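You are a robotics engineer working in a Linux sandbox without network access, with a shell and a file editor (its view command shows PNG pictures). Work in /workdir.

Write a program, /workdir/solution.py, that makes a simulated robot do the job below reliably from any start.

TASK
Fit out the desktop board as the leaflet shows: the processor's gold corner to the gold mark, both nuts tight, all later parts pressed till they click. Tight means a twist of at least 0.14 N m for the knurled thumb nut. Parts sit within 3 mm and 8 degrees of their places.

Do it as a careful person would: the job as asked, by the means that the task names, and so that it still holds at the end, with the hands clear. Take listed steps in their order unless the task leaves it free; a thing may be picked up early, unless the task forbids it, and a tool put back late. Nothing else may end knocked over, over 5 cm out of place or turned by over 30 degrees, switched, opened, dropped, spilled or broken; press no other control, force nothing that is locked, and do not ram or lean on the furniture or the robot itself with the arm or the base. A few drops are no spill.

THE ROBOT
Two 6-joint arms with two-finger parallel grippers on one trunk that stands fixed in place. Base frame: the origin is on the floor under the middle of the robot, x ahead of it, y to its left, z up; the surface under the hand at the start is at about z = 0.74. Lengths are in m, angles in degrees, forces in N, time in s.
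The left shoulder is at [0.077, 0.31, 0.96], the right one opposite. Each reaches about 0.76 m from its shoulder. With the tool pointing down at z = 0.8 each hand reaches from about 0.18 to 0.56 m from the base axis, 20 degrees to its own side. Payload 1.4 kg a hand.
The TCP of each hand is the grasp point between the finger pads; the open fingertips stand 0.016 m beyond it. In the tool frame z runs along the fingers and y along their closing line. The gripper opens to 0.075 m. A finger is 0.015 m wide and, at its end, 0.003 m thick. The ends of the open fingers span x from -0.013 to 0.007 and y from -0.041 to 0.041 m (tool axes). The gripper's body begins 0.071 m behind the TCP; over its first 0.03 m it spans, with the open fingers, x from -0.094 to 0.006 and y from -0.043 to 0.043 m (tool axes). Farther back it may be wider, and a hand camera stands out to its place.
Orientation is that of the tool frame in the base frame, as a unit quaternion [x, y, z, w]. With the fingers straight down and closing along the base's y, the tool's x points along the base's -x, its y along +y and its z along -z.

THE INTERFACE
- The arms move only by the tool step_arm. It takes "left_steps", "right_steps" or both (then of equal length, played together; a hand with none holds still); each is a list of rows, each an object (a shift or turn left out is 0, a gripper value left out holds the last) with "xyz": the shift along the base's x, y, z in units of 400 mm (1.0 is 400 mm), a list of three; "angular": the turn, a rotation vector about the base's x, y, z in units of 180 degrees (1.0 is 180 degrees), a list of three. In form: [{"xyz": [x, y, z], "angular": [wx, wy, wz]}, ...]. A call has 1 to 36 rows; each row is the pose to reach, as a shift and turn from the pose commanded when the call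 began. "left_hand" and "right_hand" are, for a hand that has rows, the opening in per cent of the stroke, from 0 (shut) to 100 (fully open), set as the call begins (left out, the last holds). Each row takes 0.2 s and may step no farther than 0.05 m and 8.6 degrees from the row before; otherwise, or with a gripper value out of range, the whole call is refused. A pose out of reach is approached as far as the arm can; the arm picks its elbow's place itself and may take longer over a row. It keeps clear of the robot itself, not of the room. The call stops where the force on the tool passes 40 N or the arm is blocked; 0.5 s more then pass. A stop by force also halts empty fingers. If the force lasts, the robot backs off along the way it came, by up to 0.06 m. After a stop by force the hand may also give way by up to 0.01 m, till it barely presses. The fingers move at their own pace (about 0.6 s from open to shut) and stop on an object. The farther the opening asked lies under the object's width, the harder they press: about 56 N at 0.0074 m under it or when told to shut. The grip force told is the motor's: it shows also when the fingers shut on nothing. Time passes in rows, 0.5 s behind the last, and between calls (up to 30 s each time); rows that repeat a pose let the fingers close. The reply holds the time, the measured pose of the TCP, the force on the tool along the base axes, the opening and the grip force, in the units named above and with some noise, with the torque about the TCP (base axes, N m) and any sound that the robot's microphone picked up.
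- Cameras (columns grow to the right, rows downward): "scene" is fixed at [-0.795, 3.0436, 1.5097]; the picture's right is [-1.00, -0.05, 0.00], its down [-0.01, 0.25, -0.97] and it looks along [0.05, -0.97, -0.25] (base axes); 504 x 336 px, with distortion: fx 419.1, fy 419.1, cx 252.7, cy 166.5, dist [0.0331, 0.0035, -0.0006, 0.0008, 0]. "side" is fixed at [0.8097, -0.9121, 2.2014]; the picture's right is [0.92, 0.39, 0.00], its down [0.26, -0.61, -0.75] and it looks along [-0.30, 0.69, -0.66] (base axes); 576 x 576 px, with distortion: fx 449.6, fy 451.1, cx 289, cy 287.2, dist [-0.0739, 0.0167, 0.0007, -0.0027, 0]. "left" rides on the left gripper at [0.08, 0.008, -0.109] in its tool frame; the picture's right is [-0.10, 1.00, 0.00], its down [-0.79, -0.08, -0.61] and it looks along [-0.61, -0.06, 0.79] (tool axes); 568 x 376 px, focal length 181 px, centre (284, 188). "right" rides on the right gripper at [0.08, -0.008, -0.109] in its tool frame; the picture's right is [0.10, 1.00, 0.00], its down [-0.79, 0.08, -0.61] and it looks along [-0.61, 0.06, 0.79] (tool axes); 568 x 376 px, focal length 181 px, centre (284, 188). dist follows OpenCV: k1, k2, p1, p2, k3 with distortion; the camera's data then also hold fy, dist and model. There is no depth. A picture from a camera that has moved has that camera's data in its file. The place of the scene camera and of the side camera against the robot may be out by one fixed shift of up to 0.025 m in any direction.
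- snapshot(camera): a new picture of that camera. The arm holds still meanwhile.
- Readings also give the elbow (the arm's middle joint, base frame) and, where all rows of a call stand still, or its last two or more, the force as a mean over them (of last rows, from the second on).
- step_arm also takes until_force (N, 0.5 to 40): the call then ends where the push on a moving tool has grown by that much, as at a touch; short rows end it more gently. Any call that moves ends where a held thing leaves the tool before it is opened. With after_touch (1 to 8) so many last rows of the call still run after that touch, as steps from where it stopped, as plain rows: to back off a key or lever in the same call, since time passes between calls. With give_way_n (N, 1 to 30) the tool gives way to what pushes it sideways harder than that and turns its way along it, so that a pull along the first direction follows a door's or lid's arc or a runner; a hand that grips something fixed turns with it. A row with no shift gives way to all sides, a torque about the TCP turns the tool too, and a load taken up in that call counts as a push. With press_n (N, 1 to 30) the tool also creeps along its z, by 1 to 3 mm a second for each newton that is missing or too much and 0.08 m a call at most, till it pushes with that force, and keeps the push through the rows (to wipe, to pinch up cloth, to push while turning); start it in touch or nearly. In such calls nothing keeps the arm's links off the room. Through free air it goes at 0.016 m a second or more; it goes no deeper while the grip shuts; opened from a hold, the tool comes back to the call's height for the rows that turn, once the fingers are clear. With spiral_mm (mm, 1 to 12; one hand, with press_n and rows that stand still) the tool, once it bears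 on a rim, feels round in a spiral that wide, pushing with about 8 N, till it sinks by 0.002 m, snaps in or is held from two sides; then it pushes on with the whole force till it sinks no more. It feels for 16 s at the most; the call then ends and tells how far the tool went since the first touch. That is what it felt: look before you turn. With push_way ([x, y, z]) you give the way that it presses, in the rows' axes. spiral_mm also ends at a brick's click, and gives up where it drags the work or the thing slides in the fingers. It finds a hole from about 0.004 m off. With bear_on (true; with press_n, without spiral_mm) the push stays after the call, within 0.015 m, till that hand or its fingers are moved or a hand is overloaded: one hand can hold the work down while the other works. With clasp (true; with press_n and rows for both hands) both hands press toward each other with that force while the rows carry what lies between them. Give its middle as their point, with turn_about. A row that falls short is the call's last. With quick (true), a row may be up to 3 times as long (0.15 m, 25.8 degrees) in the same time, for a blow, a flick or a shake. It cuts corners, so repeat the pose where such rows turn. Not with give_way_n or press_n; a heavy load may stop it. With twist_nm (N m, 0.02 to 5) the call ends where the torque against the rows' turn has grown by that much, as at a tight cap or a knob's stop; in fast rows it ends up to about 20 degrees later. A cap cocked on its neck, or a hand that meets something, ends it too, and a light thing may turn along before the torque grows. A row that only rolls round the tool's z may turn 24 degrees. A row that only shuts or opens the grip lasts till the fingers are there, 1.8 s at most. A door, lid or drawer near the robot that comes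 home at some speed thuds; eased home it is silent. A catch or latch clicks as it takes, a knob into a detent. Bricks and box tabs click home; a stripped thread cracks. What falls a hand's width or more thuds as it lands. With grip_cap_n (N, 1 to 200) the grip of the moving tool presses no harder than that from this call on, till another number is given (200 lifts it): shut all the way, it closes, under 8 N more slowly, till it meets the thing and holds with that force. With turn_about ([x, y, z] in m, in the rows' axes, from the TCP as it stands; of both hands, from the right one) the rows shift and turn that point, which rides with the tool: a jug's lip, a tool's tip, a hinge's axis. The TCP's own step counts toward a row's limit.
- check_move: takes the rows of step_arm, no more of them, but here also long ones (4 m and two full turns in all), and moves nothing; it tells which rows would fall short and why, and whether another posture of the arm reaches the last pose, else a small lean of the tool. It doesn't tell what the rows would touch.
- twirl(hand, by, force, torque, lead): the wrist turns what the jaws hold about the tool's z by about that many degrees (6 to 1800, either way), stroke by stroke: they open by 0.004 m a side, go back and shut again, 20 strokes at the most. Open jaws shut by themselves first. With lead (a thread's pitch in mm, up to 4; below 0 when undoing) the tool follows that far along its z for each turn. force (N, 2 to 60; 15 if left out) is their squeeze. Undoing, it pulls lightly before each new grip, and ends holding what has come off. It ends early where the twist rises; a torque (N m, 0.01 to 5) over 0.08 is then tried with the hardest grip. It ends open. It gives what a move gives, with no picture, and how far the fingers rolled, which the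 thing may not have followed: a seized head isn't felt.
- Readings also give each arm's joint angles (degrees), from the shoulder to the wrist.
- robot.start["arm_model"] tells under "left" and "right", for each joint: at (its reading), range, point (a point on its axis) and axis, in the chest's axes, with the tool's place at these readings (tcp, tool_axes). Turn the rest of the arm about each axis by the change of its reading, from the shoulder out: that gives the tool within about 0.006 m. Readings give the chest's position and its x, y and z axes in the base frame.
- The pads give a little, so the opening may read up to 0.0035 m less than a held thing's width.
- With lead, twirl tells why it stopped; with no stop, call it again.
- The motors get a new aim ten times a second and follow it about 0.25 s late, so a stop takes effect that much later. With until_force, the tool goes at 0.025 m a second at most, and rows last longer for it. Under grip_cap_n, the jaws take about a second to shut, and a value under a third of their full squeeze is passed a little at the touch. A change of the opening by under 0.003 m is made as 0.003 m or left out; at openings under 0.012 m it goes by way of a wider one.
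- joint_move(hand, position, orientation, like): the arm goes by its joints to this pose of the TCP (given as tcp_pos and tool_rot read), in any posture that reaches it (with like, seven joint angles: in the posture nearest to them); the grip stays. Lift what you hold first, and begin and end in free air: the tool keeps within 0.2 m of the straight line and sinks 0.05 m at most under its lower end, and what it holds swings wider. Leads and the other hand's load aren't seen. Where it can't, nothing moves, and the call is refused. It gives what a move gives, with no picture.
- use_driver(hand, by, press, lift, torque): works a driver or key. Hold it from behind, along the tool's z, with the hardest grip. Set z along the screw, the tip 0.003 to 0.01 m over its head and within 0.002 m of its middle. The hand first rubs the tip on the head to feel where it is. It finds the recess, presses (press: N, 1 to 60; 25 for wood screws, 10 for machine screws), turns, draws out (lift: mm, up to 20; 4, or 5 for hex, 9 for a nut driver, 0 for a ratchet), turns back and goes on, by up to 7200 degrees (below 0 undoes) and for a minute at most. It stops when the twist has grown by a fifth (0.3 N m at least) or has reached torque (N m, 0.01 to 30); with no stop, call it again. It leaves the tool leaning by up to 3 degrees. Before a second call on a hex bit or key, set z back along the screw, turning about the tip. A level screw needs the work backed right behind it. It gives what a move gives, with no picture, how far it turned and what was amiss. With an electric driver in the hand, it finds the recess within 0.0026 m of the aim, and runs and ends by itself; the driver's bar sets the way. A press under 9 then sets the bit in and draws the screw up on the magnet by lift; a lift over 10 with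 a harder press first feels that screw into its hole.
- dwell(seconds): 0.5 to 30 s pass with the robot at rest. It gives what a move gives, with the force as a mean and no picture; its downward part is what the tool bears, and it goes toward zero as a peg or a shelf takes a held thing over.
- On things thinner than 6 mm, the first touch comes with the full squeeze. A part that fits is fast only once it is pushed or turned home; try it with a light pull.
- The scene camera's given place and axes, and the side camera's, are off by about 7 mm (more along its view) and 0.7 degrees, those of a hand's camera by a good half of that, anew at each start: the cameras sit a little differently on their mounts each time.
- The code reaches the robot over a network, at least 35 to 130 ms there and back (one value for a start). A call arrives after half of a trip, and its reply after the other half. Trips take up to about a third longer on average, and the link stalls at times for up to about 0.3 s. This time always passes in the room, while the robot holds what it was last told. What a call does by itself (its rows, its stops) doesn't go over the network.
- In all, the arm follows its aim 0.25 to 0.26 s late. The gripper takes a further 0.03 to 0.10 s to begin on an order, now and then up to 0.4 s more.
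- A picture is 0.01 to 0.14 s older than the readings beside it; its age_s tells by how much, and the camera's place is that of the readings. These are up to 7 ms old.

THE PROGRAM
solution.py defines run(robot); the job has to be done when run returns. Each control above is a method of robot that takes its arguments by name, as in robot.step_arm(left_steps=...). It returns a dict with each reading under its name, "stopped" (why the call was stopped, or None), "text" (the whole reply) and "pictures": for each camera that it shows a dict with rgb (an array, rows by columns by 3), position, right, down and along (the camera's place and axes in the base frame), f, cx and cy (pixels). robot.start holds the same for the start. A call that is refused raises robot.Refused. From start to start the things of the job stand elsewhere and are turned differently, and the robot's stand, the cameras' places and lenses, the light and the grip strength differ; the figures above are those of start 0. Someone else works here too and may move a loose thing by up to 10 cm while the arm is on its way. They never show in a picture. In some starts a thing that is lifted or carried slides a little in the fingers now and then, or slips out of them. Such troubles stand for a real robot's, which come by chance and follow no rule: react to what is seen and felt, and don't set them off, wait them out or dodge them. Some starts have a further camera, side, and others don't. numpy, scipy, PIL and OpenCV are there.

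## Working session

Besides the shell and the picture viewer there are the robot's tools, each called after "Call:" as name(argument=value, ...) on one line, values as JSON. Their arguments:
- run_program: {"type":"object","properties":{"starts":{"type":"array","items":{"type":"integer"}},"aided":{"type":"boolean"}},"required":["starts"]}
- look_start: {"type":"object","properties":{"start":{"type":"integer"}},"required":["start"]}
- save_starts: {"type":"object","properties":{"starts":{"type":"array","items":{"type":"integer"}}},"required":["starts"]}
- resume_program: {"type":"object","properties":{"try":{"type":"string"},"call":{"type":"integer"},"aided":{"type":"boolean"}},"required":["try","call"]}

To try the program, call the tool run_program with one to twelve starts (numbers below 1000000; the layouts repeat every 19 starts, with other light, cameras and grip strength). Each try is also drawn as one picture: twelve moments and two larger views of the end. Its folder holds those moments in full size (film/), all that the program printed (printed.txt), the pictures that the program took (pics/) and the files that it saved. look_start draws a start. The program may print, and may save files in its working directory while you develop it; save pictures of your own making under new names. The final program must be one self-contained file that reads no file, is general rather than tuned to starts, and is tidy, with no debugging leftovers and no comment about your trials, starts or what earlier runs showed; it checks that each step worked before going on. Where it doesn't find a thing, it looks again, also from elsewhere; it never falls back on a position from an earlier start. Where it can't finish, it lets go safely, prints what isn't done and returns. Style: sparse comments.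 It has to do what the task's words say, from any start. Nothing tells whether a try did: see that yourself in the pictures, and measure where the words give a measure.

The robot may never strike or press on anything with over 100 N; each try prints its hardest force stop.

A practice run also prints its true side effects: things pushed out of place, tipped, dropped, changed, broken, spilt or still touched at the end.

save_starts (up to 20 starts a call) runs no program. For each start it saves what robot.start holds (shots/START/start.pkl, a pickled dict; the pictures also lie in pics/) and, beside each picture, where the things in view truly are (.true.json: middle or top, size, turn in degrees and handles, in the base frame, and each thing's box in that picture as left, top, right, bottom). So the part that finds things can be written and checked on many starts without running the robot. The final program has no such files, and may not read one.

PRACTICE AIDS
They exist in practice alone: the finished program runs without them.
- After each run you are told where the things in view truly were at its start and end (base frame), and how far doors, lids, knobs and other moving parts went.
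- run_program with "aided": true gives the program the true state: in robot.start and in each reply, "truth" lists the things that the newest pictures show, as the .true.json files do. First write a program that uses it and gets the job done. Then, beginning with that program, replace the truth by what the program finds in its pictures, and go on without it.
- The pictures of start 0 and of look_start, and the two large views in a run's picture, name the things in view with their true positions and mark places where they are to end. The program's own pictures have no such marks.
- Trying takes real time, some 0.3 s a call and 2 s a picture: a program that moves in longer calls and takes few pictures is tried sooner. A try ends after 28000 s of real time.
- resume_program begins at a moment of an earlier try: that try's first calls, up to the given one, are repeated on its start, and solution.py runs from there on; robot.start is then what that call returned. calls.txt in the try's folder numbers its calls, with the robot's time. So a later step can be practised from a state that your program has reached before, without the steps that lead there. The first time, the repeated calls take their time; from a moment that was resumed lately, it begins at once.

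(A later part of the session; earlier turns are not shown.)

```bash
cd /workdir; cat src/n_look.py
```

```text
# ---------------------------------------------------------------- looking

def about(T, point, covariance):
    """The covariance of a pose from one about a point, both in the outer axes."""
    A = carry(T[:3, 3] - point)
    return A @ covariance @ A.T


def lying_doubt(part, T, across, up, tilt, yaw):
    return about(T, apply(T, part.model.middle), spread(np.array([across, across, up]), np.array([tilt, tilt, yaw])))


class Lookout:
    """Both hands as carriers of cameras."""

    def __init__(self, robot):
        self.cal = Calibration({side: nominal_mount(side) for side in SIDE})
        self.hands = {side: Hand(robot, side, self.cal) for side in SIDE}
        for side, hand in self.hands.items():
            hand.other = self.hands[OTHER[side]]
        self.steps, self.scene, self.watching = leaflet(), None, False
        self.kinds = [kind for step in self.steps for kind in step]

    def go(self, hand, T, terrain, opening=None):
        self.watching = False
        hand.other.park(terrain)
        hand.travel(T, terrain, opening)

    def sight_fingers(self, view):
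        """Tells the calibration where the camera sits, from the fingers in its picture."""
        camera, blocked = view.camera, view.blocked
        view.camera, view.blocked = self.cal.mount(view.side), blocked | (np.arange(HEIGHT) >= 232)[:, None]
        fit = Fit(fingers(view.opening), np.eye(4), spread(8, 0.8), [view],
                  rounds=(1, 1) if self.cal.fingers[view.side] else (3, 2, 1, 1))
        if fit.share > 0.6:
            noise = np.linalg.inv(fit.information + np.linalg.inv(spread(30, 5))) + spread(0.2, 0.2)
            self.cal.add_fingers(view.side, inv(view.camera) @ fit.T, np.linalg.inv(noise))
            self.cal.solve()
        view.camera, view.blocked = camera, blocked

    def sight_board(self, hand):
        """Takes a picture for the calibration and for finding things."""
        view, cal = hand.look(), self.cal
        self.sight_fingers(view)
        hand.frame(view)
        if cal.sightings[hand.side]:
            fit = Fit(BOARD, cal.board, 4 * view.doubt, [view], view.hand, (2, 1, 1))
        else:
            fit = max((Fit(BOARD, cal.board, view.doubt, [view], view.hand, (3, 2, 2, 1, 1), T)
                       for T in search_board(view)[:2] + [cal.board]), key=lambda f: f.share)
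        note('sight', hand.side, fit.share, fit.count)
        if fit.share > 0.55 and fit.count > 60:
            cal.add_board(view, fit)
            view.board = inv(view.camera) @ fit.T
            cal.solve(3)
        return view

    def board_in(self, hand, view):
        """The board's pose as this picture shows it."""
        scene = self.scene
        held = [(h.part.model, h.load) for h in self.hands.values() if h.part is not None]
        fit = Fit(BOARD, scene.board, 4 * view.doubt + spread(0.5, 0.1), [view], view.hand + held + scene.things(), (2, 1, 1))
        note('board', fit.share, fit.count, difference(fit.T, scene.board))
        return fit

    def look(self, hand):
        """A picture taken in free air, which also serves the calibration."""
        view = hand.look()
        fit = self.board_in(hand, view)
        if fit.share > 0.6 and fit.count > 150:
            self.cal.add_board(view, fit)
            self.cal.solve(1)
            hand.frame(view)
        return view

    def unsteadiness(self, view, T):
        """The covariance of a pose, as a picture shows it, that comes from the doubt about the camera's place."""
        return about(T, self.cal.board[:3, 3], view.doubt)

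    def viewpoints(self, hand, terrain, target, distance):
        """Free poses of the tool that show a place, each with its readings and the cost of its distance and posture."""
        radial, mount = np.arctan2(*(target - shoulder(hand.side))[1::-1]), self.cal.mount(hand.side)
        yaw, tilt, roll, right, down, far = np.random.default_rng(0).uniform(
            (-50 * DEG, -20 * DEG, -108 * DEG, -0.8, -0.75, 0), (50 * DEG, 70 * DEG, 108 * DEG, 0.8, -0.2, 1), (12000, 6)).T
        R, far = pointing(radial + yaw, tilt, roll), 1 + 1.3 * far ** 2
        sight = (R @ mount[:3, :3] @ np.c_[right, down, 1 + 0 * far][..., None])[..., 0]
        sight /= norm(sight)[:, None]
        T = pose(R, target - sight * (distance * far)[:, None] - R @ mount[:3, 3])
        q, room = self.cal.reach(hand.side, T)
        cost = 2 * (far - 1) + 0.6 * right ** 2 + 2 * (down + 0.3) ** 2 + 0.1 * norm(q - hand.q) + 0.1 * abs(roll)
        ok = np.flatnonzero(room > 6 * DEG)
        ok = ok[terrain.headroom(T[ok], hand.balls(0.075)[::2]) > hand.ROOM + 0.001]
        return T[ok], q[ok], cost[ok], sight[ok]

    def viewpoint(self, hand, terrain, target, distance, unlike=(), along=Z):
        """The cost and the tool's pose for a steep, free view of a place, unlike some others and fairly along an axis."""
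        T, _, cost, sight = self.viewpoints(hand, terrain, target, distance)
        ray = target - sight[:, None] * np.linspace(0.03, distance, 25)[:, None]
        cost = cost + 4 * (1 + sight[:, 2]) + 3 * (terrain.distance(ray).min(1) < 0.003) + 6 * lack(abs(sight @ along), 0.75)
        for view in unlike:
            cost += 3 * lack(norm(target - sight * distance - view.camera[:3, 3]), distance)
        return (cost.min(), T[cost.argmin()]) if len(cost) else (np.inf, None)

    def crossing_view(self, holder, tool, terrain, unlike=()):
        """The other tool's pose for a view of the held part that adds the most to the holder's own, if there is one."""
        hand, kind, load = holder.other, holder.part.kind, tool @ holder.grasp.G[0]
        target, mount = apply(load, kind.model.middle * (1, 1, 0.7)), self.cal.mount(holder.other.side)
        T, q, cost, sight = self.viewpoints(hand, terrain, target, 0.13 + 0.5 * kind.radius)
        own = target - (tool @ self.cal.mount(holder.side))[:3, 3]
        cost = cost / 2 - np.log(1.01 - (sight @ own / norm(own)) ** 2) + 2 * lack(-sight[:, 2], 0.5)
        for other in unlike:
            cost += 4 * lack(norm((T @ mount)[:, :3, 3] - (other @ mount)[:3, 3]), 0.12)
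        ok = np.argsort(cost)
        ok = ok[hand.room(q[ok], terrain, 0.075, 0.035) > hand.ROOM][:600] if len(ok) else ok
        seen = in_view(kind, load, (T[ok] @ mount)[:, :3, 3], [(tool, holder.opening)], terrain)
        return T[ok[np.argmin(cost[ok] - 2 * np.log(seen + 0.01))]] if len(ok) else None

    def table_places(self, side):
        return apply(self.cal.board, np.array([(0.12, 0.2, 0), (0.2, 0.3, 0), (0.08, 0.37, 0), (-0.16, 0.33, 0), (-0.17, 0.1, 0)]) * (1, SIDE[side], 1))

    def survey(self):
        cal, views = self.cal, []
        overhead = Terrain([], 0.83)
        self.hands['left'].drive([self.hands['left'].parking])
        for side in ('right', 'left'):
            hand, s = self.hands[side], SIDE[side]
            hand.travel(pose(pointing(-15 * s * DEG, 25 * DEG), (0.44, 0.09 * s - 0.05, 0.95)), overhead)
            views.append(self.sight_board(hand))
            for yaw, tilt, roll, (x, y, z) in ((45, 10, -50, (-0.07, 0.07, 0.9)), (10, 45, 20, (0.05, 0.09, 0.9)),
                                               (30, 15, 80, (-0.08, 0.1, 0.91))):
                T = pose(pointing(-s * yaw * DEG, tilt * DEG, -s * roll * DEG), cal.board[:3, 3] * (1, 1, 0) + (x, s * y, z))
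                while cal.reach(side, T)[1] < 6 * DEG:
                    T = shifted(T, 0.03 * (shoulder(side) - T[:3, 3]) * (1, 1, 0))
                hand.travel(T, overhead)
                views.append(self.sight_board(hand))
            if len(cal.sightings[side]) < 2:
                raise Stuck('the board was not found')
            terrain = Terrain([(Model([box((160, 400), 640, (0, 300), WHITE)]), cal.board)], 0.825)
            for place in self.table_places(side):
                hand.travel(self.viewpoint(hand, terrain, place, 0.22)[1], terrain)
                views.append(self.sight_board(hand))
            hand.park(terrain)
        for view in views:
            self.hands[view.side].frame(view)
        self.scene = Scene(cal.board, self.kinds, views)
        self.take_stock(views)

    def take_stock(self, views):
        """Finds all loose parts anew, with closer looks at what is in doubt or was out of sight."""
        scene, visited = self.scene, [np.zeros(3)]
        loose = [part for part in scene.parts if part.state == 'loose']
        for rounds in range(3):
            scene.find(loose, views)
            places = [part.middle for part in loose if part.T is not None and part.trust < 0.45]
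            if any(part.trust < 0.3 for part in loose):
                places += scene.unexplained(views)
            before = len(views)
            note('stock', ' '.join('%s(%d,%d)%.2f' % (p.kind.name[:6], *p.middle[:2] * 1e3, p.trust) if p.T is not None else p.kind.name + '?' for p in loose))
            for place in sorted(places, key=lambda p: p[1])[:10 * (rounds < 2)]:
                if norm(np.array(visited) - place).min() > 0.045:
                    visited.append(place)
                    views = views + self.glance(place, 0.16)
            if len(views) == before:
                break

    def glance(self, place, distance, *wishes):
        """A picture of a place from close by, with the free hand that sees it best, as a list of one or none."""
        terrain = self.scene.terrain()
        (_, T), hand = min(((self.viewpoint(hand, terrain, place, distance, *wishes), hand) for hand in self.hands.values()
                            if hand.part is None), key=lambda o: o[0][0] + norm(place - shoulder(o[1].side)))
        if T is None:
            return []
        self.go(hand, T, terrain, 0.075)
        return [self.look(hand)]

    def close_up(self, part, unlike):
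        along = part.T[:3, 2] if part.kind.name == 'buzzer' else Z
        return self.glance(part.middle, 0.125 + 0.7 * part.kind.radius, unlike, along)

    def examine(self, part, views):
        """Sets the part's pose from close pictures. Tells whether it is there."""
        scene, kind, around = self.scene, part.kind, self.scene.around([part])
        others, guesses = lambda view: view.hand + around, [(part.T, 1)]
        doubts = {'home': ((3, 0.7, 0.5, 1.5), (7, 1, 2, 3)), 'astray': ((2, 2, 3, 3), (6, 4, 12, 12)),
                  'loose': ((3, 0.7, 1.5, 6), (5, 1, 4, 12))}[part.state]
        if part.state == 'loose':
            found = scene.search(kind, views, part.middle, 0.006 + 0.15 * kind.radius, scene.hider([part]), 4)
            guesses = [(scene.settle(kind, T), share) for T, _, share in found if share > max(0.12, found[0][2] - 0.25)]
        fits = [(seek(part.sight, T, *[lying_doubt(part, T, *doubt) + self.unsteadiness(views[0], T) for doubt in doubts], views, others), share) for T, share in guesses]
        fits.sort(key=lambda f: -f[0].worth - 0.5 * f[1])
        note('examine', kind.name, [(f.look, f.share, share) for f, share in fits], fits and fits[0][0].T, fits and err(part, fits[0][0].T), view=views[-1], show=[(part.model, f.T) for f, _ in fits])
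        if not fits or not fits[0][0].sure or fits[0][0].look + fits[0][1] / 2 < 0.65:
            return False
        part.T = dot_up(kind, fits[0][0].T, views, others)
        return True

    def locate(self, part):
        """Sets the part's pose from close by. Where it isn't found, the search goes wider and wider."""
        scene, views, wider = self.scene, [], 0
        for tries in range(12):
            if part.T is not None:
                close = self.close_up(part, ())
                scene.review(close, part)
                if close and self.examine(part, close):
                    return
                again = self.close_up(part, close)
                if again and self.examine(part, again):
                    return
                views += close + again
                if part.state == 'home' and tries == 0:
                    pad = scene.pads[part.home[0]][1]
                    views += [view for x in (-0.08, 0.08) for view in self.glance(apply(pad, x * X), 0.24)]
                    scene.find_pad(part.home[0], views, scene.grounds(views))
                    note('pad', difference(scene.pads[part.home[0]][1], pad))
                else:
                    part.decoys += [part.middle] * (part.state == 'loose')
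                    part.lose(part.middle if wider == 0 else part.last)
            elif wider == 0 and part.last is not None:
                wider, views = 1, views + self.glance(part.last, 0.26)
            elif wider == 1:
                wider = 2
                for shift in 0.08 * np.array([X, Y, -X, -Y]):
                    views += self.glance(part.last + shift, 0.2)
            else:
                if wider > 3:
                    part.decoys = []
                if wider > 5:
                    break
                self.take_stock([view for side in SIDE for place in self.table_places(side) for view in self.glance(place, 0.22)])
                views, wider = [], wider + 2
            if part.T is None and views:
                scene.find([p for p in scene.parts if p.T is None], views)
                note('refind', part.T)
        raise Stuck('the %s was not found' % part.kind.name)

    def in_hand(self, hand, views, around):
        """Measures how the hand holds its part. The first view is its own."""
        kind, tool, n = hand.part.kind, views[0].tool, len(views)
        axes, T, others = np.kron(np.eye(2), tool[:3, :3]), tool @ hand.prior, lambda view: view.hand + around
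        doubts = [about(T, apply(tool, ANCHOR), axes @ spread(np.array(shift), np.array(angle)) @ axes.T) for shift, angle in (
            ((1.2 * n, 0.4, n), (0.5 * n, 1.5, 0.5 * n)), ((4, 0.6, 4), (3, 7, 3)))]
        fit = seek(kind, T, *doubts, views, others)
        for view in views: note('in hand', '%.2f/%.2f/%.1f' % (fit.look, fit.share, fit.seen) + '!' * fit.surprise, difference(inv(tool) @ fit.T, hand.prior), view=view, show=[(hand.part.model, fit.T)])
        if fit.surprise and not fit.sure:
            hand.grasp.G[0] = hand.prior
            return fit
        righted = dot_up(kind, fit.T, views, others)
        hand.grasp.G[0] = inv(tool) @ righted
        if fit.surprise or righted is not fit.T:
            hand.prior = hand.grasp.G[0].copy()
        return fit

    def watch(self, holder, tool, terrain, unlike=()):
        """Sets the free hand where its camera shows the held part from another side."""
        hand, T = holder.other, self.crossing_view(holder, tool, terrain, unlike)
        note('watch', T)
        self.watching = T is not None
        if self.watching:
            hand.travel(T, terrain, 0.075)

    def side_views(self, hand, board):
        """The watching hand's picture, if there is one, placed to agree with this pose of the board."""
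        if not self.watching:
            return []
        view = hand.other.look()
        fit = self.board_in(hand.other, view)
        shift = board @ inv(fit.T)
        view.camera, view.hand[0] = shift @ view.camera, (view.hand[0][0], shift @ view.tool)
        return [view] * bool(fit.share > 0.5 and fit.count > 80)

    def sight_seat(self, hand, free=False):
        """Measures the held part and the board together. Tells the board's pose and the part's fit."""
        view, scene = self.look(hand) if free else hand.look(), self.scene
        fit = self.board_in(hand, view)
        board = fit.T if fit.share > 0.5 else scene.board
        seated = [(p.model, board @ inv(scene.board) @ p.T) for p in scene.parts if p.state == 'seated']
        return board, self.in_hand(hand, [view] + self.side_views(hand, board), [(BOARD, board)] + seated)
```

```bash
cd /workdir; cat src/o_pick.py
```

```text
# ---------------------------------------------------------------- taking hold

EASY_REACH, DRAG_FORCE, HIDDEN = 0.63, 4, 0.15


def squared(G, planned):
    """A measured grasp as the closing fingers leave it: centred between them and square to them."""
    miss = planned @ inv(G)
    slip, turned = ANCHOR - apply(miss, ANCHOR), -rotvec(miss[:3, :3])[1]
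    return pose(ry(turned), ANCHOR + slip * (1, 0, 1)) @ shifted(planned, -ANCHOR)


class Beside:
    """The room beside a hand that holds a part in the air."""

    def __init__(self, terrain, hand):
        self.terrain, self.hand, self.from_tool, self.from_part = terrain, hand, inv(hand.tool), inv(hand.load)

    def clearance(self, poses, balls):
        points, model = apply(poses, balls[:, :3]), self.hand.part.model
        beyond = abs(apply(self.from_part, points) - model.middle) - (model.high - model.low) / 2
        gaps = np.min([*hand_distance(apply(self.from_tool, points), self.hand.opening), norm(np.maximum(beyond, 0))], 0)
        return np.minimum((gaps - balls[:, 3]).min(1), self.terrain.clearance(poses, balls))

    def way_out(self, T, opening):
        """How far open fingers have to draw back to be clear."""
        depths = np.arange(0.008, 0.06, 0.002)
        swept = np.vstack([opened(FINGER_BALLS, opening * share) for share in (0, 0.5, 1)])
        clear = self.clearance(T @ pose(p=-np.outer(depths, Z)), swept) > 0.005
        return depths[clear.argmax() if clear.any() else -1]


class Handler(Lookout):
    """Picks parts up, passes them from hand to hand and lays them down."""

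    library = {}

    def grasps(self, kind):
        if kind not in self.library:
            self.library = {kind: grasps_of(kind)}
        return self.library[kind]

    def planner(self, part):
        kind, scene = part.kind, self.scene
        return Planner(self.cal, kind, self.grasps(kind), scene.board @ part.seat @ kind.seatings, scene.terrain([part]))

    def widest(self, T, grasp, terrain, least):
        """The widest opening for a grasp that leaves the fingers room."""
        slacks = np.linspace(min(least, grasp.play[0]), grasp.play[0], 6)
        room = terrain.clearance(shifted(T, 0.004 * Z), opened(FINGER_BALLS, grasp.width[0] + slacks))
        return min(grasp.width[0] + slacks[np.argmax(np.minimum(np.minimum(room, 0.006), slacks / 2) + 0.01 * slacks)], 0.075)

    def approach(self, hand, part, grasp, room, way, depth, doubts, around, safe):
        """Brings the open fingers round a part from depth away. Tells whether they got there."""
        prior, short = part.T, 0
        weights = np.array([1, min(0.005 / max(hand.opening - grasp.width[0], 0.001), 1), 1])
        for tries in range(6):
            view = self.look(hand)
            fit = seek(part.sight, prior, *[doubt + 2 * self.unsteadiness(view, prior) for doubt in doubts], [view], lambda v: v.hand + around)
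            note('again', '%.2f/%.2f/%.1f' % (fit.look, fit.share, fit.seen) + '!' * fit.surprise, difference(fit.T, prior), err(part, fit.T), 1e3 * np.sqrt(np.diag(self.unsteadiness(view, prior))[:3]), view=view, show=[(part.model, fit.T)])
            part.T = fit.T if fit.sure or not fit.surprise else part.T
            if part.kind.apart(part.T, prior)[0] > 0.012 or not safe(fit):
                return False
            T = part.T @ inv(grasp.G[0])
            hand.run_in(T, room, way, depth)
            miss = apply(inv(T) @ hand.tool, ANCHOR) - ANCHOR
            note('arrive', miss)
            if norm(miss * weights) < 0.0015 + 0.0003 * tries:
                return True
            short += (T[:3, :3] @ miss) @ way < -0.003
            hand.glide(shifted(T, -way * (depth + 0.008)), 0.012)
            if short > 2:
                break
        return False

    def close(self, hand, part, grasp, T, over=0.0008):
        """Shuts the fingers on the part at the pose T. Tells whether they hold it at its width."""
        held = hand.shut()
        note('shut', hand.opening, grasp.width, hand.reply[hand.side + '_finger_force'])
        if not held or not -0.0048 - over < hand.opening - grasp.width[0] < over:
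            return False
        hand.part, part.state = part, 'held'
        hand.prior = squared(inv(hand.tool) @ T, grasp.G[0])
        hand.grasp = Grasps(hand.prior[None].copy(), grasp.width, grasp.cost, grasp.play)
        return True

    def descend(self, hand, part, grasp, opening, depth):
        """Comes down on a lying part from depth above. Tells whether the fingers got there."""
        terrain = self.scene.terrain()
        self.go(hand, shifted(part.T @ inv(grasp.G[0]), (depth + 0.012) * Z), terrain, opening)
        home = part.state == 'home'
        doubts = [lying_doubt(part, part.T, *doubt) for doubt in ((2, 0.8, 0.7, 1.5), (6, 1, 2, 2 if home else 8))]
        return self.approach(hand, part, grasp, terrain, -Z, depth, doubts, self.scene.around([part]),
                             lambda fit: fit.sure or fit.seen < HIDDEN or home and fit.look > 0.35 and not fit.surprise)

    def lift(self, hand, part, entry, grasp, around, over=0.0008):
        """Comes down on a part as entry says, and lifts it in a grasp. Tells the hand if it then holds the part."""
        kind, terrain, T = part.kind, self.scene.terrain(), part.T @ inv(entry.G[0])
        opening, depth = self.widest(T, entry, around, PICKING), np.arange(0.008, 0.07, 0.004)
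        depth = depth[np.argmax(terrain.clearance(shifted(T, np.outer(depth, Z)), hand_balls(opening + 0.004)) - 0.007 > -depth / 15)]
        depth = max(depth, apply(part.T, kind.hull)[:, 2].max() - apply(T, FINGER_BALLS[:, :3])[:, 2].min() + 0.003)
        note('pick', kind.name, hand.side, T, entry.width[0], opening, depth)
        if not self.descend(hand, part, entry, opening, depth):
            return None
        held = self.close(hand, part, grasp, part.T @ inv(entry.G[0]) @ grasp.G[0], over)
        if not held:
            hand.grip(opening)
        hand.glide(shifted(hand.tool, (depth + 0.012) * Z))
        return hand if held else None

    def pick(self, part, planner):
        """Takes the part from where it lies. Tells the hand that holds it, if one does."""
        grasps, kind, loose = planner.grasps, part.kind, self.scene.loose(part)
        poses = part.T @ kind.twins[:1 if kind.turns else None]
        standing = kind.name == 'video card' and part.state == 'home'
        ways = [grasps] + [grasps.leaning(angle * DEG) for angle in (12, 20, 28) if standing]
        rate = lambda side, choice: rate_stations(self.cal, side, choice, poses, planner.terrain, PICKING, loose)
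        pinches = np.where((grasps.width < 0.0015) & (part.T[2, 2] < 0.9), np.inf, 0)
        rated = {side: np.array([rate(side, way)[0] + way.cost + pinches for way in ways]) for side in SIDE}
        step = planner.best({side: (grasps, rated[side].min(0), planner.ends[side] - grasps.cost) for side in SIDE})
        note('plan', step.cost, step.taker is not None)
        far = min(norm((part.middle - shoulder(side))[:2]) for side in SIDE) - EASY_REACH
        if far > 0.02 and step.cost > min(ends.min() for ends in planner.ends.values()) + 11 and self.drag(part, planner.terrain):
            return None
        if step.side is None:
            return self.move_aside(part, planner.terrain)
        k = np.argmin(abs(grasps.G - step.grasp.G).sum((1, 2)))
        way = ways[rated[step.side][:, k].argmin()]
        part.T = poses[rate(step.side, way[[k]])[1][0]]
        hand = self.lift(self.hands[step.side], part, way[[k]], step.grasp, planner.terrain, 0.0008 if way is grasps else 0.006)
        if hand is None:
            grasps.shun(step.grasp.G[0])
        return hand

    def draggings(self, hand, part, terrain):
        """The ways to draw a part toward a shoulder, each as its cost, the hand, the touch on the part, and the shift."""
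        middle, outline, loose = part.middle, apply(part.T, part.kind.hull), self.scene.loose(part)
        own, floor, home = Terrain([(Model(part.kind.body), part.T)]), outline[:, 2].min(), shoulder(hand.side)
        radial = np.arctan2(*(middle - home)[1::-1])
        R = pointing(*[g.ravel() for g in np.meshgrid(radial + np.arange(-30, 31, 10) * DEG, np.arange(20, 67, 3) * DEG,
                                                      np.arange(-105, 106, 15) * DEG)])
        tips = FINGER_BALLS[(R[:, 2] @ FINGER_BALLS[:, :3].T).argmin(1), :3]
        R, tips = R[tips[:, 2] > 0.014], tips[tips[:, 2] > 0.014]
        for way in rz(radial + np.arange(105, 256, 15) * DEG) @ X:
            shifts = np.outer(np.arange(0.005, 0.111, 0.005), way)
            free = terrain.height(outline + shifts[:, None], 3).max(1) < floor + 0.002
            aside = abs(apply(inv(self.scene.board), outline + shifts[:, None])[..., 1] - self.scene.mat[:, 1].mean()).max(1)
            shifts = shifts[np.cumprod(free & (aside <= max(aside[0], np.ptp(self.scene.mat[:, 1]) / 2 - 0.005))) > 0]
            spots = middle - np.outer(np.arange(-0.02, 0.021, 0.003), way)
            spots[:, 2] = own.height(spots)
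            spots = spots[own.height(spots[:, None] + 0.004 * np.array([X, Y, -X, -Y])).min(1) > outline[:, 2].max() - 0.005]
            left = np.maximum(norm((middle + shifts - home)[:, :2]), EASY_REACH - 0.02)
            if not len(spots) or not len(left) or left.min() > norm((middle - home)[:2]) - 0.012:
                continue
            G = inv(pose(R, spots[:, None] + 0.002 * Z - (R @ tips[..., None])[..., 0])).reshape(-1, 4, 4) @ part.T
            foot = (outline[outline[:, 2] < floor + 0.0015] @ way).max() - spots @ way
            tipping = 5 * lack(foot, 0.008 + 0.7 * (spots[:, 2] - floor)) + 30 * norm((spots - middle)[:, :2])
            touches = Grasps(G, np.zeros(len(G)), np.repeat(tipping, len(R)) + 40 * left.min(), np.zeros(len(G)))
            for share in (0, 1, 0.5):
                T = shifted(part.T, share * shifts[left.argmin()])[None]
                touches.cost = touches.cost + rate_stations(self.cal, hand.side, touches, T, terrain, 0, loose, 1)[0]
                touches = touches[np.argsort(touches.cost)[:np.isfinite(touches.cost).sum()][:300]]
                if not len(touches):
                    break
            else:
                yield touches.cost[0], hand, touches[[0]], shifts[left.argmin()]

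    def drag(self, part, terrain):
        """Draws a far part nearer with the shut fingertips on its top. Tells whether there was a way to try it."""
        found = [way for hand in self.hands.values() for way in self.draggings(hand, part, terrain)]
        if not found:
            return False
        _, hand, touch, shift = min(found, key=lambda f: f[0])
        note('drag', hand.side, _, part.T @ inv(touch.G[0]), shift)
        if self.descend(hand, part, touch, 0, 0.008):
            point = apply(hand.tool, ANCHOR)
            hand.push(DRAG_FORCE, point, hand.sink(0.003, point))
            path = hand.line(hand.tool, shifted(hand.tool, shift), 0.005)
            hand.drive(hand.ahead(path) + np.array([hand.bearing(-DRAG_FORCE * Z, point, q) - hand.aim_for(q) for q in path[1:]]))
            note('dragged', apply(hand.tool, ANCHOR) - point, hand.force)
            part.T = shifted(part.T, (apply(hand.tool, ANCHOR) - point) * (1, 1, 0))
            hand.relax(apply(hand.tool, ANCHOR))
        hand.glide(shifted(hand.tool, 0.025 * Z))
        return True

    def move_aside(self, part, terrain):
        """Takes a part that lies awkwardly in whatever way it can be had, and lays it down within easy reach."""
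        found, middle, corners = [], part.middle, np.vstack([apply(part.T, solid.corners) for solid in part.kind.body])
        yaw, tilt, roll, rise = [g.ravel() for g in np.meshgrid(
            np.arange(-30, 31, 5) * DEG, np.arange(0, 59, 2) * DEG, np.arange(-90, 91, 15) * DEG, np.arange(0, 9, 1.5) * MM)]
        for hand in self.hands.values():
            R = pointing(np.arctan2(*(middle - shoulder(hand.side))[1::-1]) + yaw, tilt, roll)
            width = np.ptp(R[:, :, 1] @ corners.T, axis=1)
            G = inv(pose(R, middle + np.outer(rise - 0.001, Z) - R @ ANCHOR)) @ part.T
            holds = Grasps(G, width, 300 * rise + 60 * width + 6 * abs(R[:, 2, 1]), np.minimum(0.075 - width, 0.016))[width < WIDEST]
            cost = rate_stations(self.cal, hand.side, holds, part.T[None], terrain, PICKING)[0] + holds.cost if len(holds) else []
            found += [(cost[k], hand, holds[[k]]) for k in varied(np.array(cost), 10)[:1]]
        if not found:
            raise Stuck('the %s lies out of reach' % part.kind.name)
        _, hand, hold = min(found, key=lambda f: f[0])
        if self.lift(hand, part, hold, hold, terrain, 0.012):
            self.lay_down(hand)

    def hand_over(self, giver, step, terrain):
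        """Passes the part to the other hand. Tells whether that has taken it."""
        taker, part, scene = giver.other, giver.part, self.scene
        self.go(giver, step.meeting, terrain)
        own = self.in_hand(giver, [giver.look()], scene.around())
        part.T, width, unknown = giver.load, step.taker.width[0], own.covariance * 2
        T, expected = part.T @ inv(step.taker.G[0]), part.T
        opening, room = width + min(HANDING, step.taker.play[0]), Beside(terrain, giver)
        depth = room.way_out(T, opening)
        note('hand over', giver.side, giver.tool, T, width, depth, hands_apart(giver.grasp, step.taker))
        doubt = unknown + about(part.T, part.middle, spread(1.8, 1.2))

        def safe(fit):
            slip = unknown @ np.linalg.solve(doubt, difference(part.T, expected))
            giver.grasp.G[0] = giver.prior = inv(giver.tool) @ moved(expected, slip)
            return (fit.sure or own.sure) and hands_apart(giver.grasp, step.taker)[0] > 0.0008

        if hands_apart(giver.grasp, step.taker)[0] < 0.0008:
            return False
        taker.travel(T @ pose(p=-max(STAND_OFF, depth + 0.015) * Z), terrain, opening)
        taken = (self.approach(taker, part, step.taker, room, T[:3, 2], depth, (doubt, 6 * doubt), scene.around(), safe)
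                 and self.close(taker, part, step.taker, part.T, 0.0015))
        keeper, leaver = (taker, giver) if taken else (giver, taker)
        leaver.part = None
        leaver.grip(giver.grasp.width[0] + min(HANDING, giver.grasp.play[0]) if taken else opening)
        depth = Beside(terrain, keeper).way_out(leaver.tool, leaver.opening)
        leaver.glide(leaver.tool @ pose(p=-max(STAND_OFF, depth + 0.015) * Z))
        leaver.park(terrain)
        return taken

    def release(self, hand, T, terrain, state):
        part, hand.part, hand.droop = hand.part, None, np.zeros(6)
        hand.grip(self.widest(hand.tool, hand.grasp, terrain, LETTING_GO))
        part.T, part.state = T, state
        depth = apply(T, part.kind.hull)[:, 2].max() - apply(hand.tool, FINGER_BALLS[:, :3])[:, 2].min()
        hand.glide(shifted(hand.tool, (depth + 0.02) * Z))

    def lay_down(self, hand):
        """Puts the held part on a free place of the mat or the rack: on a rest if it can, else as low as the fingers allow."""
        scene, kind, terrain, loose = self.scene, hand.part.kind, self.scene.terrain(), self.scene.loose(hand.part)
        spots = apply(scene.board, np.array(list(itertools.product(*[np.arange(*b, 0.025) for b in scene.mat.T], [0]))))
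        spots[:, 2] = terrain.height(spots)
        spots = spots[(terrain.height(spots, -3) < np.minimum(spots[:, 2], TABLE_Z + 0.006) + 0.001) & (spots[:, 0] > 0.33)]
        spots = spots[np.argsort(norm(spots - shoulder(hand.side) * (1, 0.7, 1) - 0.38 * X))[:60]]
        yaws = np.arange(12)[:, None] * 30 * DEG
        usual, others = [np.vstack([kind.lying(rest, yaws, spots).reshape(-1, 4, 4) for rest in rests]) for rests in (kind.rests, RESTS)]
        upright = np.vstack([pose(pointing(yaw, 15 * DEG), spots) for yaw in yaws[:, 0]]) @ hand.grasp.G[0]
        outline = np.vstack([kind.hull, apply(inv(hand.grasp.G[0]), opened(FINGER_BALLS, hand.opening)[:, :3])])
        upright[:, 2, 3] = np.tile(spots[:, 2], 12) - (outline @ upright[0, 2, :3]).min()
        for poses in (usual, others, upright):
            outline = apply(poses, kind.hull[::3])
            poses = poses[(terrain.height(outline, 4).max(1) < outline[..., 2].min(1) + 0.002) & (loose.height(outline, 7).max(1) == 0)]
            if len(poses):
                cost, at = rate_stations(self.cal, hand.side, hand.grasp, shifted(poses, 0.002 * Z), terrain, LETTING_GO, loose)
                if np.isfinite(cost[0]):
                    T = poses[at[0]]
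                    self.go(hand, shifted(T, 0.006 * Z) @ inv(hand.grasp.G[0]), terrain)
                    hand.sink(hand.load[2, 3] - T[2, 3], T[:3, 3])
                    note('lay down', T, hand.load)
                    return self.release(hand, T, terrain, 'loose')
        raise Stuck('there is no place to lay the %s down' % kind.name)
```

```bash
cd /workdir; cat src/p_seat.py src/q_job.py
```

```text
# ---------------------------------------------------------------- seating

SEARCH = MM * np.array([(0, 0, 0)] * 2 + [(r * np.cos(a), r * np.sin(a), 0) for r, a in zip(
    0.6 * np.sqrt(np.arange(2, 24)), np.arange(22) * 137.5 * DEG)])
TIP = np.array([-0.75, 0, 15.5]) * MM
NUT_OPENING, PITCH, STROKE_STEP, LOOSE_TURNS, MOST_TURNS = 0.032, 0.0008, 6.9 * DEG, 5.9, 12


class Fitter(Handler):
    """Sets parts into their seats, presses them home and turns the nuts."""

    def line_up(self, hand, entry, terrain, board):
        """Brings the part just over its entry, so that the shoulder alone will lower it in. Tells the board's pose."""
        def miss():
            point = apply(board, entry[:3, 3])
            swing, gap = jacobian(hand.side, hand.q, point)[:3, 1], hand.load[:3, 3] - point
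            note('line up', (gap - swing * gap[2] / swing[2])[:2], gap[2])
            return norm(gap - swing * gap[2] / swing[2]) + max(-gap[2], 0) + max(gap[2] - 0.008, 0)

        for tries in range(10):
            q = self.cal.readings(hand.side, board @ entry @ inv(hand.grasp.G[0]))
            q[1] += 0.004 / jacobian(hand.side, q, apply(board, entry[:3, 3]))[2, 1]
            hand.run_in(self.cal.tool(hand.side, q), terrain)
            if miss() < 0.0011 + 0.0001 * tries:
                board = self.sight_seat(hand)[0]
                if miss() < 0.0007 + 0.0001 * tries:
                    break
        return board

    def seating(self, hand, seats, terrain):
        """The cost of bringing the held part home in its present grasp, if need be but for a last press, and the best seat."""
        for short in (0, 0.002):
            cost, twin = rate_seats(self.cal, hand.side, hand.grasp, shifted(seats, short * Z), terrain)
            if np.isfinite(cost[0]):
                break
        return cost + 1500 * short, twin[0]

    def present(self, hand, entry, terrain):
        """Holds the part over its entry, where both cameras make it out. Tells the board's pose."""
        self.go(hand, shifted(self.scene.board @ entry, 0.02 * Z) @ inv(hand.grasp.G[0]), terrain)
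        tried = []
        for _ in range(3):
            self.watch(hand, shifted(hand.tool, -0.018 * Z), terrain, tried)
            board, fit = self.sight_seat(hand, True)
            if fit.sure or not self.watching:
                break
            tried.append(hand.other.tool)
        if fit.look < 0.3:
            raise Stuck('the %s cannot be made out in the fingers' % hand.part.kind.name)
        return board

    def gone_in(self, hand, seat, depth, terrain, felt=None):
        """Looks whether the held part is inside its seat, or over it with the fingers resting on something."""
        kind, seen = hand.part.kind, self.sight_seat(hand)[0]
        miss, shift = difference(hand.load, seen @ seat), self.scene.board @ inv(seen)
        height, aside = miss[2] if felt is None else (felt + 2 * miss[2]) / 3, norm(miss[:2])
        room = terrain.clearance(shift @ hand.tool, opened(FINGER_BALLS, hand.opening))
        note('peck' if felt is not None else 'no click', felt, miss, room, err(hand.part, shift @ hand.load))
        if room < 0.0012 and aside < 0.0012 and height < depth + (0.004 if kind.broad else -0.001):
            return True
        if felt is None:
            return height < depth + (0.001 if kind.broad else -0.0007) and aside < 0.0025
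        return height < (depth + kind.stop) / 2 + 0.0005 and aside < (0.007 if kind.broad and kind.clicks else 0.0025)

    def seat(self, hand, seat, terrain, offsets):
        """Tries to set the held part into a seat, which is given in the board's frame. Tells whether it went in and was let go."""
        part, kind = hand.part, hand.part.kind
        level = seat[2, 3] < part.seat[2, 3] + 1e-6
        depth = kind.entry if level else JUST_INSIDE
        entry, stop, first = shifted(seat, depth * Z), shifted(seat, kind.stop * Z), hand.grasp.G[0].copy()
        board = self.present(hand, entry, terrain)
        for offset in offsets:
            distance, angle = kind.apart(hand.grasp.G[0], first)
            if angle > 10 * DEG or (distance > 0.003 or angle > 4 * DEG) and np.isinf(self.seating(hand, (board @ seat)[None], terrain)[0]):
                break
            board = self.line_up(hand, shifted(entry, offset), terrain, board)
            point, clicks = apply(board, seat[:3, 3]), hand.clicks
            home = self.cal.readings(hand.side, board @ shifted(stop, offset) @ inv(hand.grasp.G[0]))
            hand.push(5, point, hand.sink(hand.load[2, 3] - point[2] - depth + 0.001, point))
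            hand.push(10, point, home)
            inside = hand.clicks > clicks or self.gone_in(hand, seat, depth, terrain, hand.load[2, 3] - point[2] + 0.0023)
            if inside and kind.clicks and level:
                hand.press(point, home, clicks)
            hand.relax(point)
            if inside and kind.clicks and level and hand.clicks == clicks:
                inside = self.gone_in(hand, seat, depth, terrain)
            if inside:
                self.release(hand, self.scene.board @ (stop if level else part.seat), terrain, 'seated')
                part.fast, part.turns = hand.clicks > clicks, 0
                return True
            hand.glide(shifted(hand.tool, (point[2] + depth + 0.01 - hand.load[2, 3]) * Z))
        hand.glide(shifted(hand.tool, 0.02 * Z))
        return False

    def sits(self, part, view):
        """Looks whether a part that was let go sits in its seat, or so that a press can bring it home."""
        scene, kind, views = self.scene, part.kind, [view]
        high, askew = (kind.entry, 8 * DEG) if kind.clicks else (min(kind.entry / 2, 0.003), 3.5 * DEG)
        while True:
            view, hand = views[-1], self.hands[views[-1].side]
            fit = self.board_in(hand, view)
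            board = fit.T if fit.share > 0.5 else scene.board
            shift = board @ inv(scene.board)
            T, around = shift @ part.T, [(model, shift @ T) for model, T in scene.around([part])]
            doubts, both = [lying_doubt(part, T, *doubt) for doubt in ((0.7, 1.5, 2, 2), (4, 3, 8, 8))], [view] + self.side_views(hand, board)
            fit = seek(kind, T, *doubts, both, lambda v: v.hand + around)
            miss = fit.T[:3, 3] - T[:3, 3]
            for view in both: note('sits', '%.2f/%.2f/%.1f' % (fit.look, fit.share, fit.seen) + '!' * fit.surprise, difference(fit.T, T), err(part, inv(shift) @ fit.T), view=view, show=[(part.model, fit.T)])
            if fit.sure and norm(miss[:2]) < (0.005 if kind.broad and kind.clicks else 0.002) and miss[2] < high and kind.apart(fit.T, T)[1] < askew:
                return True
            more = self.close_up(part, views) if len(views) < 3 else []
            if not more:
                break
            views += more
        part.T, part.state = inv(shift) @ fit.T if fit.sure else part.T, 'astray'
        return False

    def press_home(self, part):
        """Presses on a part with the shut fingers till it clicks. Tells the hand that did."""
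        terrain, found = self.scene.terrain(), []
        top = part.T[:3, 3].copy()
        top[2] = terrain.height(top, 2)
        yaw, tilt, roll = [g.ravel() * DEG for g in np.meshgrid(np.arange(-30, 31, 15), np.arange(-20, 56, 5), np.arange(-90, 91, 30))]
        for hand in self.hands.values():
            R = pointing(np.arctan2(*(top - shoulder(hand.side))[1::-1]) + yaw, tilt, roll)
            T = pose(R, top - R @ TIP + np.outer(abs(R[:, 2, :2]) @ (0.00625, 0.0027), Z))
            room = np.minimum(*[self.cal.reach(hand.side, shifted(T, rise * Z))[1] for rise in (0, 0.02)])
            free = terrain.clearance(shifted(T, 0.005 * Z), hand_balls(0)[12:])
            cost = np.where((room > DEG) & (free > 0.003), 2 * lack(room, 12 * DEG) + 2 * lack(free, 0.008), np.inf)
            cost += abs(tilt) + 0.3 * abs(roll) + abs(yaw * tilt) + 2 * norm(top - shoulder(hand.side))
            found.append((cost.min(), hand, T[cost.argmin()]))
        cost, hand, T = min(found, key=lambda f: f[0])
        if not np.isfinite(cost):
            raise Stuck('the %s is out of reach for a press' % part.kind.name)
        self.go(hand, shifted(T, 0.02 * Z), terrain, 0)
        fit, clicks = self.board_in(hand, self.look(hand)), hand.clicks
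        if fit.share > 0.5:
            T = fit.T @ inv(self.scene.board) @ T
        for tries in range(4):
            hand.run_in(shifted(T, 0.004 * Z), terrain)
            if norm(hand.tool[:2, 3] - T[:2, 3]) < 0.0015:
                break
        point = apply(T, TIP)
        home = hand.sink(hand.tool[2, 3] - T[2, 3], point)
        hand.push(8, point, home)
        hand.press(point, home, clicks)
        for force in (35, 42):
            if hand.clicks == clicks:
                hand.shove(force, point, home)
        hand.relax(point)
        hand.glide(shifted(hand.tool, 0.02 * Z))
        part.fast = hand.clicks > clicks
        note('pressed', hand.side, T, part.fast)
        return hand

    def strokes(self, part, home):
        """The hand that can turn a nut the farthest at one go, and its poses in the nut's frame from first to last."""
        terrain, found = self.scene.terrain([part]), []
        for hand, depth, tilt in itertools.product(self.hands.values(), (0.012, 0.009, 0.006), np.arange(-20, 51, 5) * DEG):
            radial = np.arctan2(*(home[:3, 3] - shoulder(hand.side))[1::-1])
            R = pointing(radial + np.arange(22, -23, -1) * STROKE_STEP, tilt)
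            T = pose(R, home[:3, 3] + (part.model.high[2] - depth) * Z - R @ ANCHOR)
            room = np.minimum(*[self.cal.reach(hand.side, shifted(T, rise * Z))[1] for rise in (0, 0.03)])
            free = terrain.clearance(T, hand_balls(NUT_OPENING))
            ease = np.minimum(room / (20 * DEG), free / 0.008)
            for count in (7, 11, 15, 19):
                least = np.lib.stride_tricks.sliding_window_view(ease, count).min(1)
                if least.max() > 0.2:
                    worth = np.log(count) - 2 * lack(least.max(), 1) + 60 * depth - 0.4 * abs(tilt)
                    found.append((worth, hand, inv(home) @ T[least.argmax():][:count]))
        if not found:
            raise Stuck('the nut is out of reach')
        return max(found, key=lambda f: f[0])[1:]

    def screw(self, part, most):
        """Turns a nut stroke by stroke, till it has made so many turns or is tight."""
        home = self.scene.board @ part.seat
        hand, stroke = self.strokes(part, home)
        terrain, stops = self.scene.terrain(), 0
        height = lambda: max(part.kind.stop - PITCH * part.turns, 0)
        note('strokes', hand.side, len(stroke), home @ stroke[0])
        self.go(hand, shifted(home @ stroke[0], (height() + 0.03) * Z), terrain, NUT_OPENING)
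        fit = self.board_in(hand, self.look(hand))
        place = pose(home[:3, :3], apply(fit.T, part.seat[:3, 3])) if fit.share > 0.5 else home
        hand.run_in(shifted(place @ stroke[0], height() * Z), terrain, -Z, 0.02)
        while True:
            path = [self.cal.readings(hand.side, T) for T in shifted(place @ stroke, height() * Z)]
            gap = hand.tool[:3, 3] - self.cal.tool(hand.side, path[0])[:3, 3]
            if not hand.shut() or hand.opening < 0.012:
                part.state = 'astray'
                break
            start = hand.tool
            aims = [aim + hand.bearing(-3 * Z, place[:3, 3], q) - hand.aim_for(q) for aim, q in zip(hand.ahead(path), path[1:])]
            reply = hand.drive(aims, twist_nm=0.2 + 0.08 * stops)
            turned = -difference(hand.tool, start)[5]
            part.turns += turned / (2 * np.pi)
            note('stroke', gap, hand.opening, turned / DEG, reply[hand.side + '_ft_torque'][2] * 100, part.turns)
            stops = stops + 1 if 'torque' in (reply['stopped'] or '') else 0
            part.fast = stops >= (2 if part.turns > LOOSE_TURNS - 0.3 else 4)
            if part.fast or part.turns > most:
                break
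            back = path[:max(int(turned / STROKE_STEP), 1)][::-1]
            hand.drive([hand.aim_for(hand.q)] * 3 + hand.ahead([hand.q] + back), opening=NUT_OPENING)
        hand.drive([hand.aim_for(hand.q)] * 3, opening=NUT_OPENING)
        hand.glide(shifted(hand.tool, 0.035 * Z))
        part.T = shifted(home, height() * Z)
        if part.turns > MOST_TURNS:
            part.state = 'astray'


# ---------------------------------------------------------------- the job

class Job(Fitter):
    def fetch(self, part):
        """Picks a part up. Tells the hand that holds it."""
        for hand in self.hands.values():
            if hand.part is part:
                return hand
        if any(hand.part for hand in self.hands.values()):
            raise Stuck('a hand is not free')
        for _ in range(5):
            self.locate(part)
            hand = self.pick(part, self.planner(part))
            if hand:
                return hand
        part.decoys.append(part.middle)
        part.lose(part.middle)
        raise Stuck('the %s could not be picked up' % part.kind.name)

    def arrange(self, hand):
        """Passes the part on till a hand can seat it. Tells that hand, the seat that it can reach, and the terrain."""
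        part, misses = hand.part, 0
        planner = self.planner(part)
        for _ in range(6):
            self.in_hand(hand, [hand.look()], self.scene.around())
            cost, twin = self.seating(hand, planner.seats, planner.terrain)
            step = planner.best({hand.side: (hand.grasp, np.zeros(1), cost)})
            note('next', cost, step.cost, step.taker is not None)
            if step.side is None or misses > 2:
                break
            if step.taker is None:
                return hand, part.seat @ part.kind.seatings[twin], planner.terrain
            if self.hand_over(hand, step, planner.terrain):
                hand = hand.other
            else:
                planner.grasps.shun(step.taker.G[0])
                planner, misses = self.planner(part), misses + 1
        raise Stuck('there is no way to get the %s to its place' % part.kind.name)

    def insert(self, part):
        """Brings a part into its seat and lets go of it."""
        hand = self.fetch(part)
        for offsets in np.split(SEARCH, 3):
            hand, seat, terrain = self.arrange(hand)
            if self.seat(hand, seat, terrain, offsets):
                if not part.fast and self.sits(part, hand.look()):
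                    part.fast = not part.kind.clicks and not part.kind.stop
                return
        self.grasps(part.kind).shun(hand.grasp.G[0])
        raise Stuck('the %s does not go into its place' % part.kind.name)

    def waits(self, part):
        """Whether a nut is run down and has to wait for the other one, so that the cooler stays level."""
        fellows = [p for p in self.scene.parts if p.kind is part.kind and p.state != 'seated']
        return part.state == 'seated' and part.turns > LOOSE_TURNS and bool(fellows)

    def fasten(self, part):
        if part.kind.stop:
            alone = any(p.kind is part.kind and p.state != 'seated' for p in self.scene.parts)
            return self.screw(part, LOOSE_TURNS if alone else MOST_TURNS)
        for _ in range(2):
            hand = self.press_home(part)
            if part.fast or not self.sits(part, hand.look()):
                return
        part.state = 'astray'

    def free_hands(self):
        for hand in list(self.hands.values()) * 2:
            try:
                if hand.part is not None:
                    self.lay_down(hand)
            except Slipped:
                self.mislay(hand)
            except Exception as trouble:
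                note('STUCK', trouble if isinstance(trouble, Stuck) else traceback.format_exc()[-700:])
                print('The %s hand cannot let go: %s' % (hand.side, trouble))

    def mislay(self, hand):
        """Gives up a part that has left the fingers."""
        part, place = hand.part, apply(hand.load, hand.part.model.middle)
        note('SLIP', part.kind.name, hand.load)
        hand.part = None
        part.lose(np.r_[place[:2], TABLE_Z + 0.01])
        hand.glide(shifted(hand.tool, 0.02 * Z))

    def fit_part(self, part):
        """Some tries to bring a part into its seat and make it fast."""
        for _ in range(3):
            if part.fast or self.waits(part):
                return
            try:
                if part.state != 'seated':
                    self.insert(part)
                if part.state == 'seated' and not part.fast:
                    self.fasten(part)
            except Slipped as slip:
                self.mislay(slip.hand)
            except Exception as trouble:
                note('STUCK', trouble if isinstance(trouble, Stuck) else traceback.format_exc()[-700:])
                print('Trouble with the %s: %s' % (part.kind.name, trouble))
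                self.free_hands()

    def work(self):
        self.survey()
        for step in self.steps:
            parts = [part for part in self.scene.parts if part.kind in step]
            for part in parts * 3:
                self.fit_part(part)
            if not all(part.fast for part in parts):
                raise Stuck('a step of the leaflet could not be finished')

    def withdraw(self):
        """Lets go of everything and takes the hands out of the way."""
        for hand in self.hands.values():
            try:
                self.free_hands()
                hand.park(self.scene.terrain() if self.scene else Terrain([], 0.83))
            except Exception as trouble:
                print('The %s hand stays where it is: %s' % (hand.side, trouble))


def run(robot):
    job = Job(robot)
    try:
        job.work()
    except Exception as trouble:
        print('Stopped:', trouble)
    job.withdraw()
    undone = [part.kind.name for part in job.scene.parts if not part.fast] if job.scene else ['everything']
    print('Not done: ' + ', '.join(undone) if undone else 'The board is fitted out.')
```

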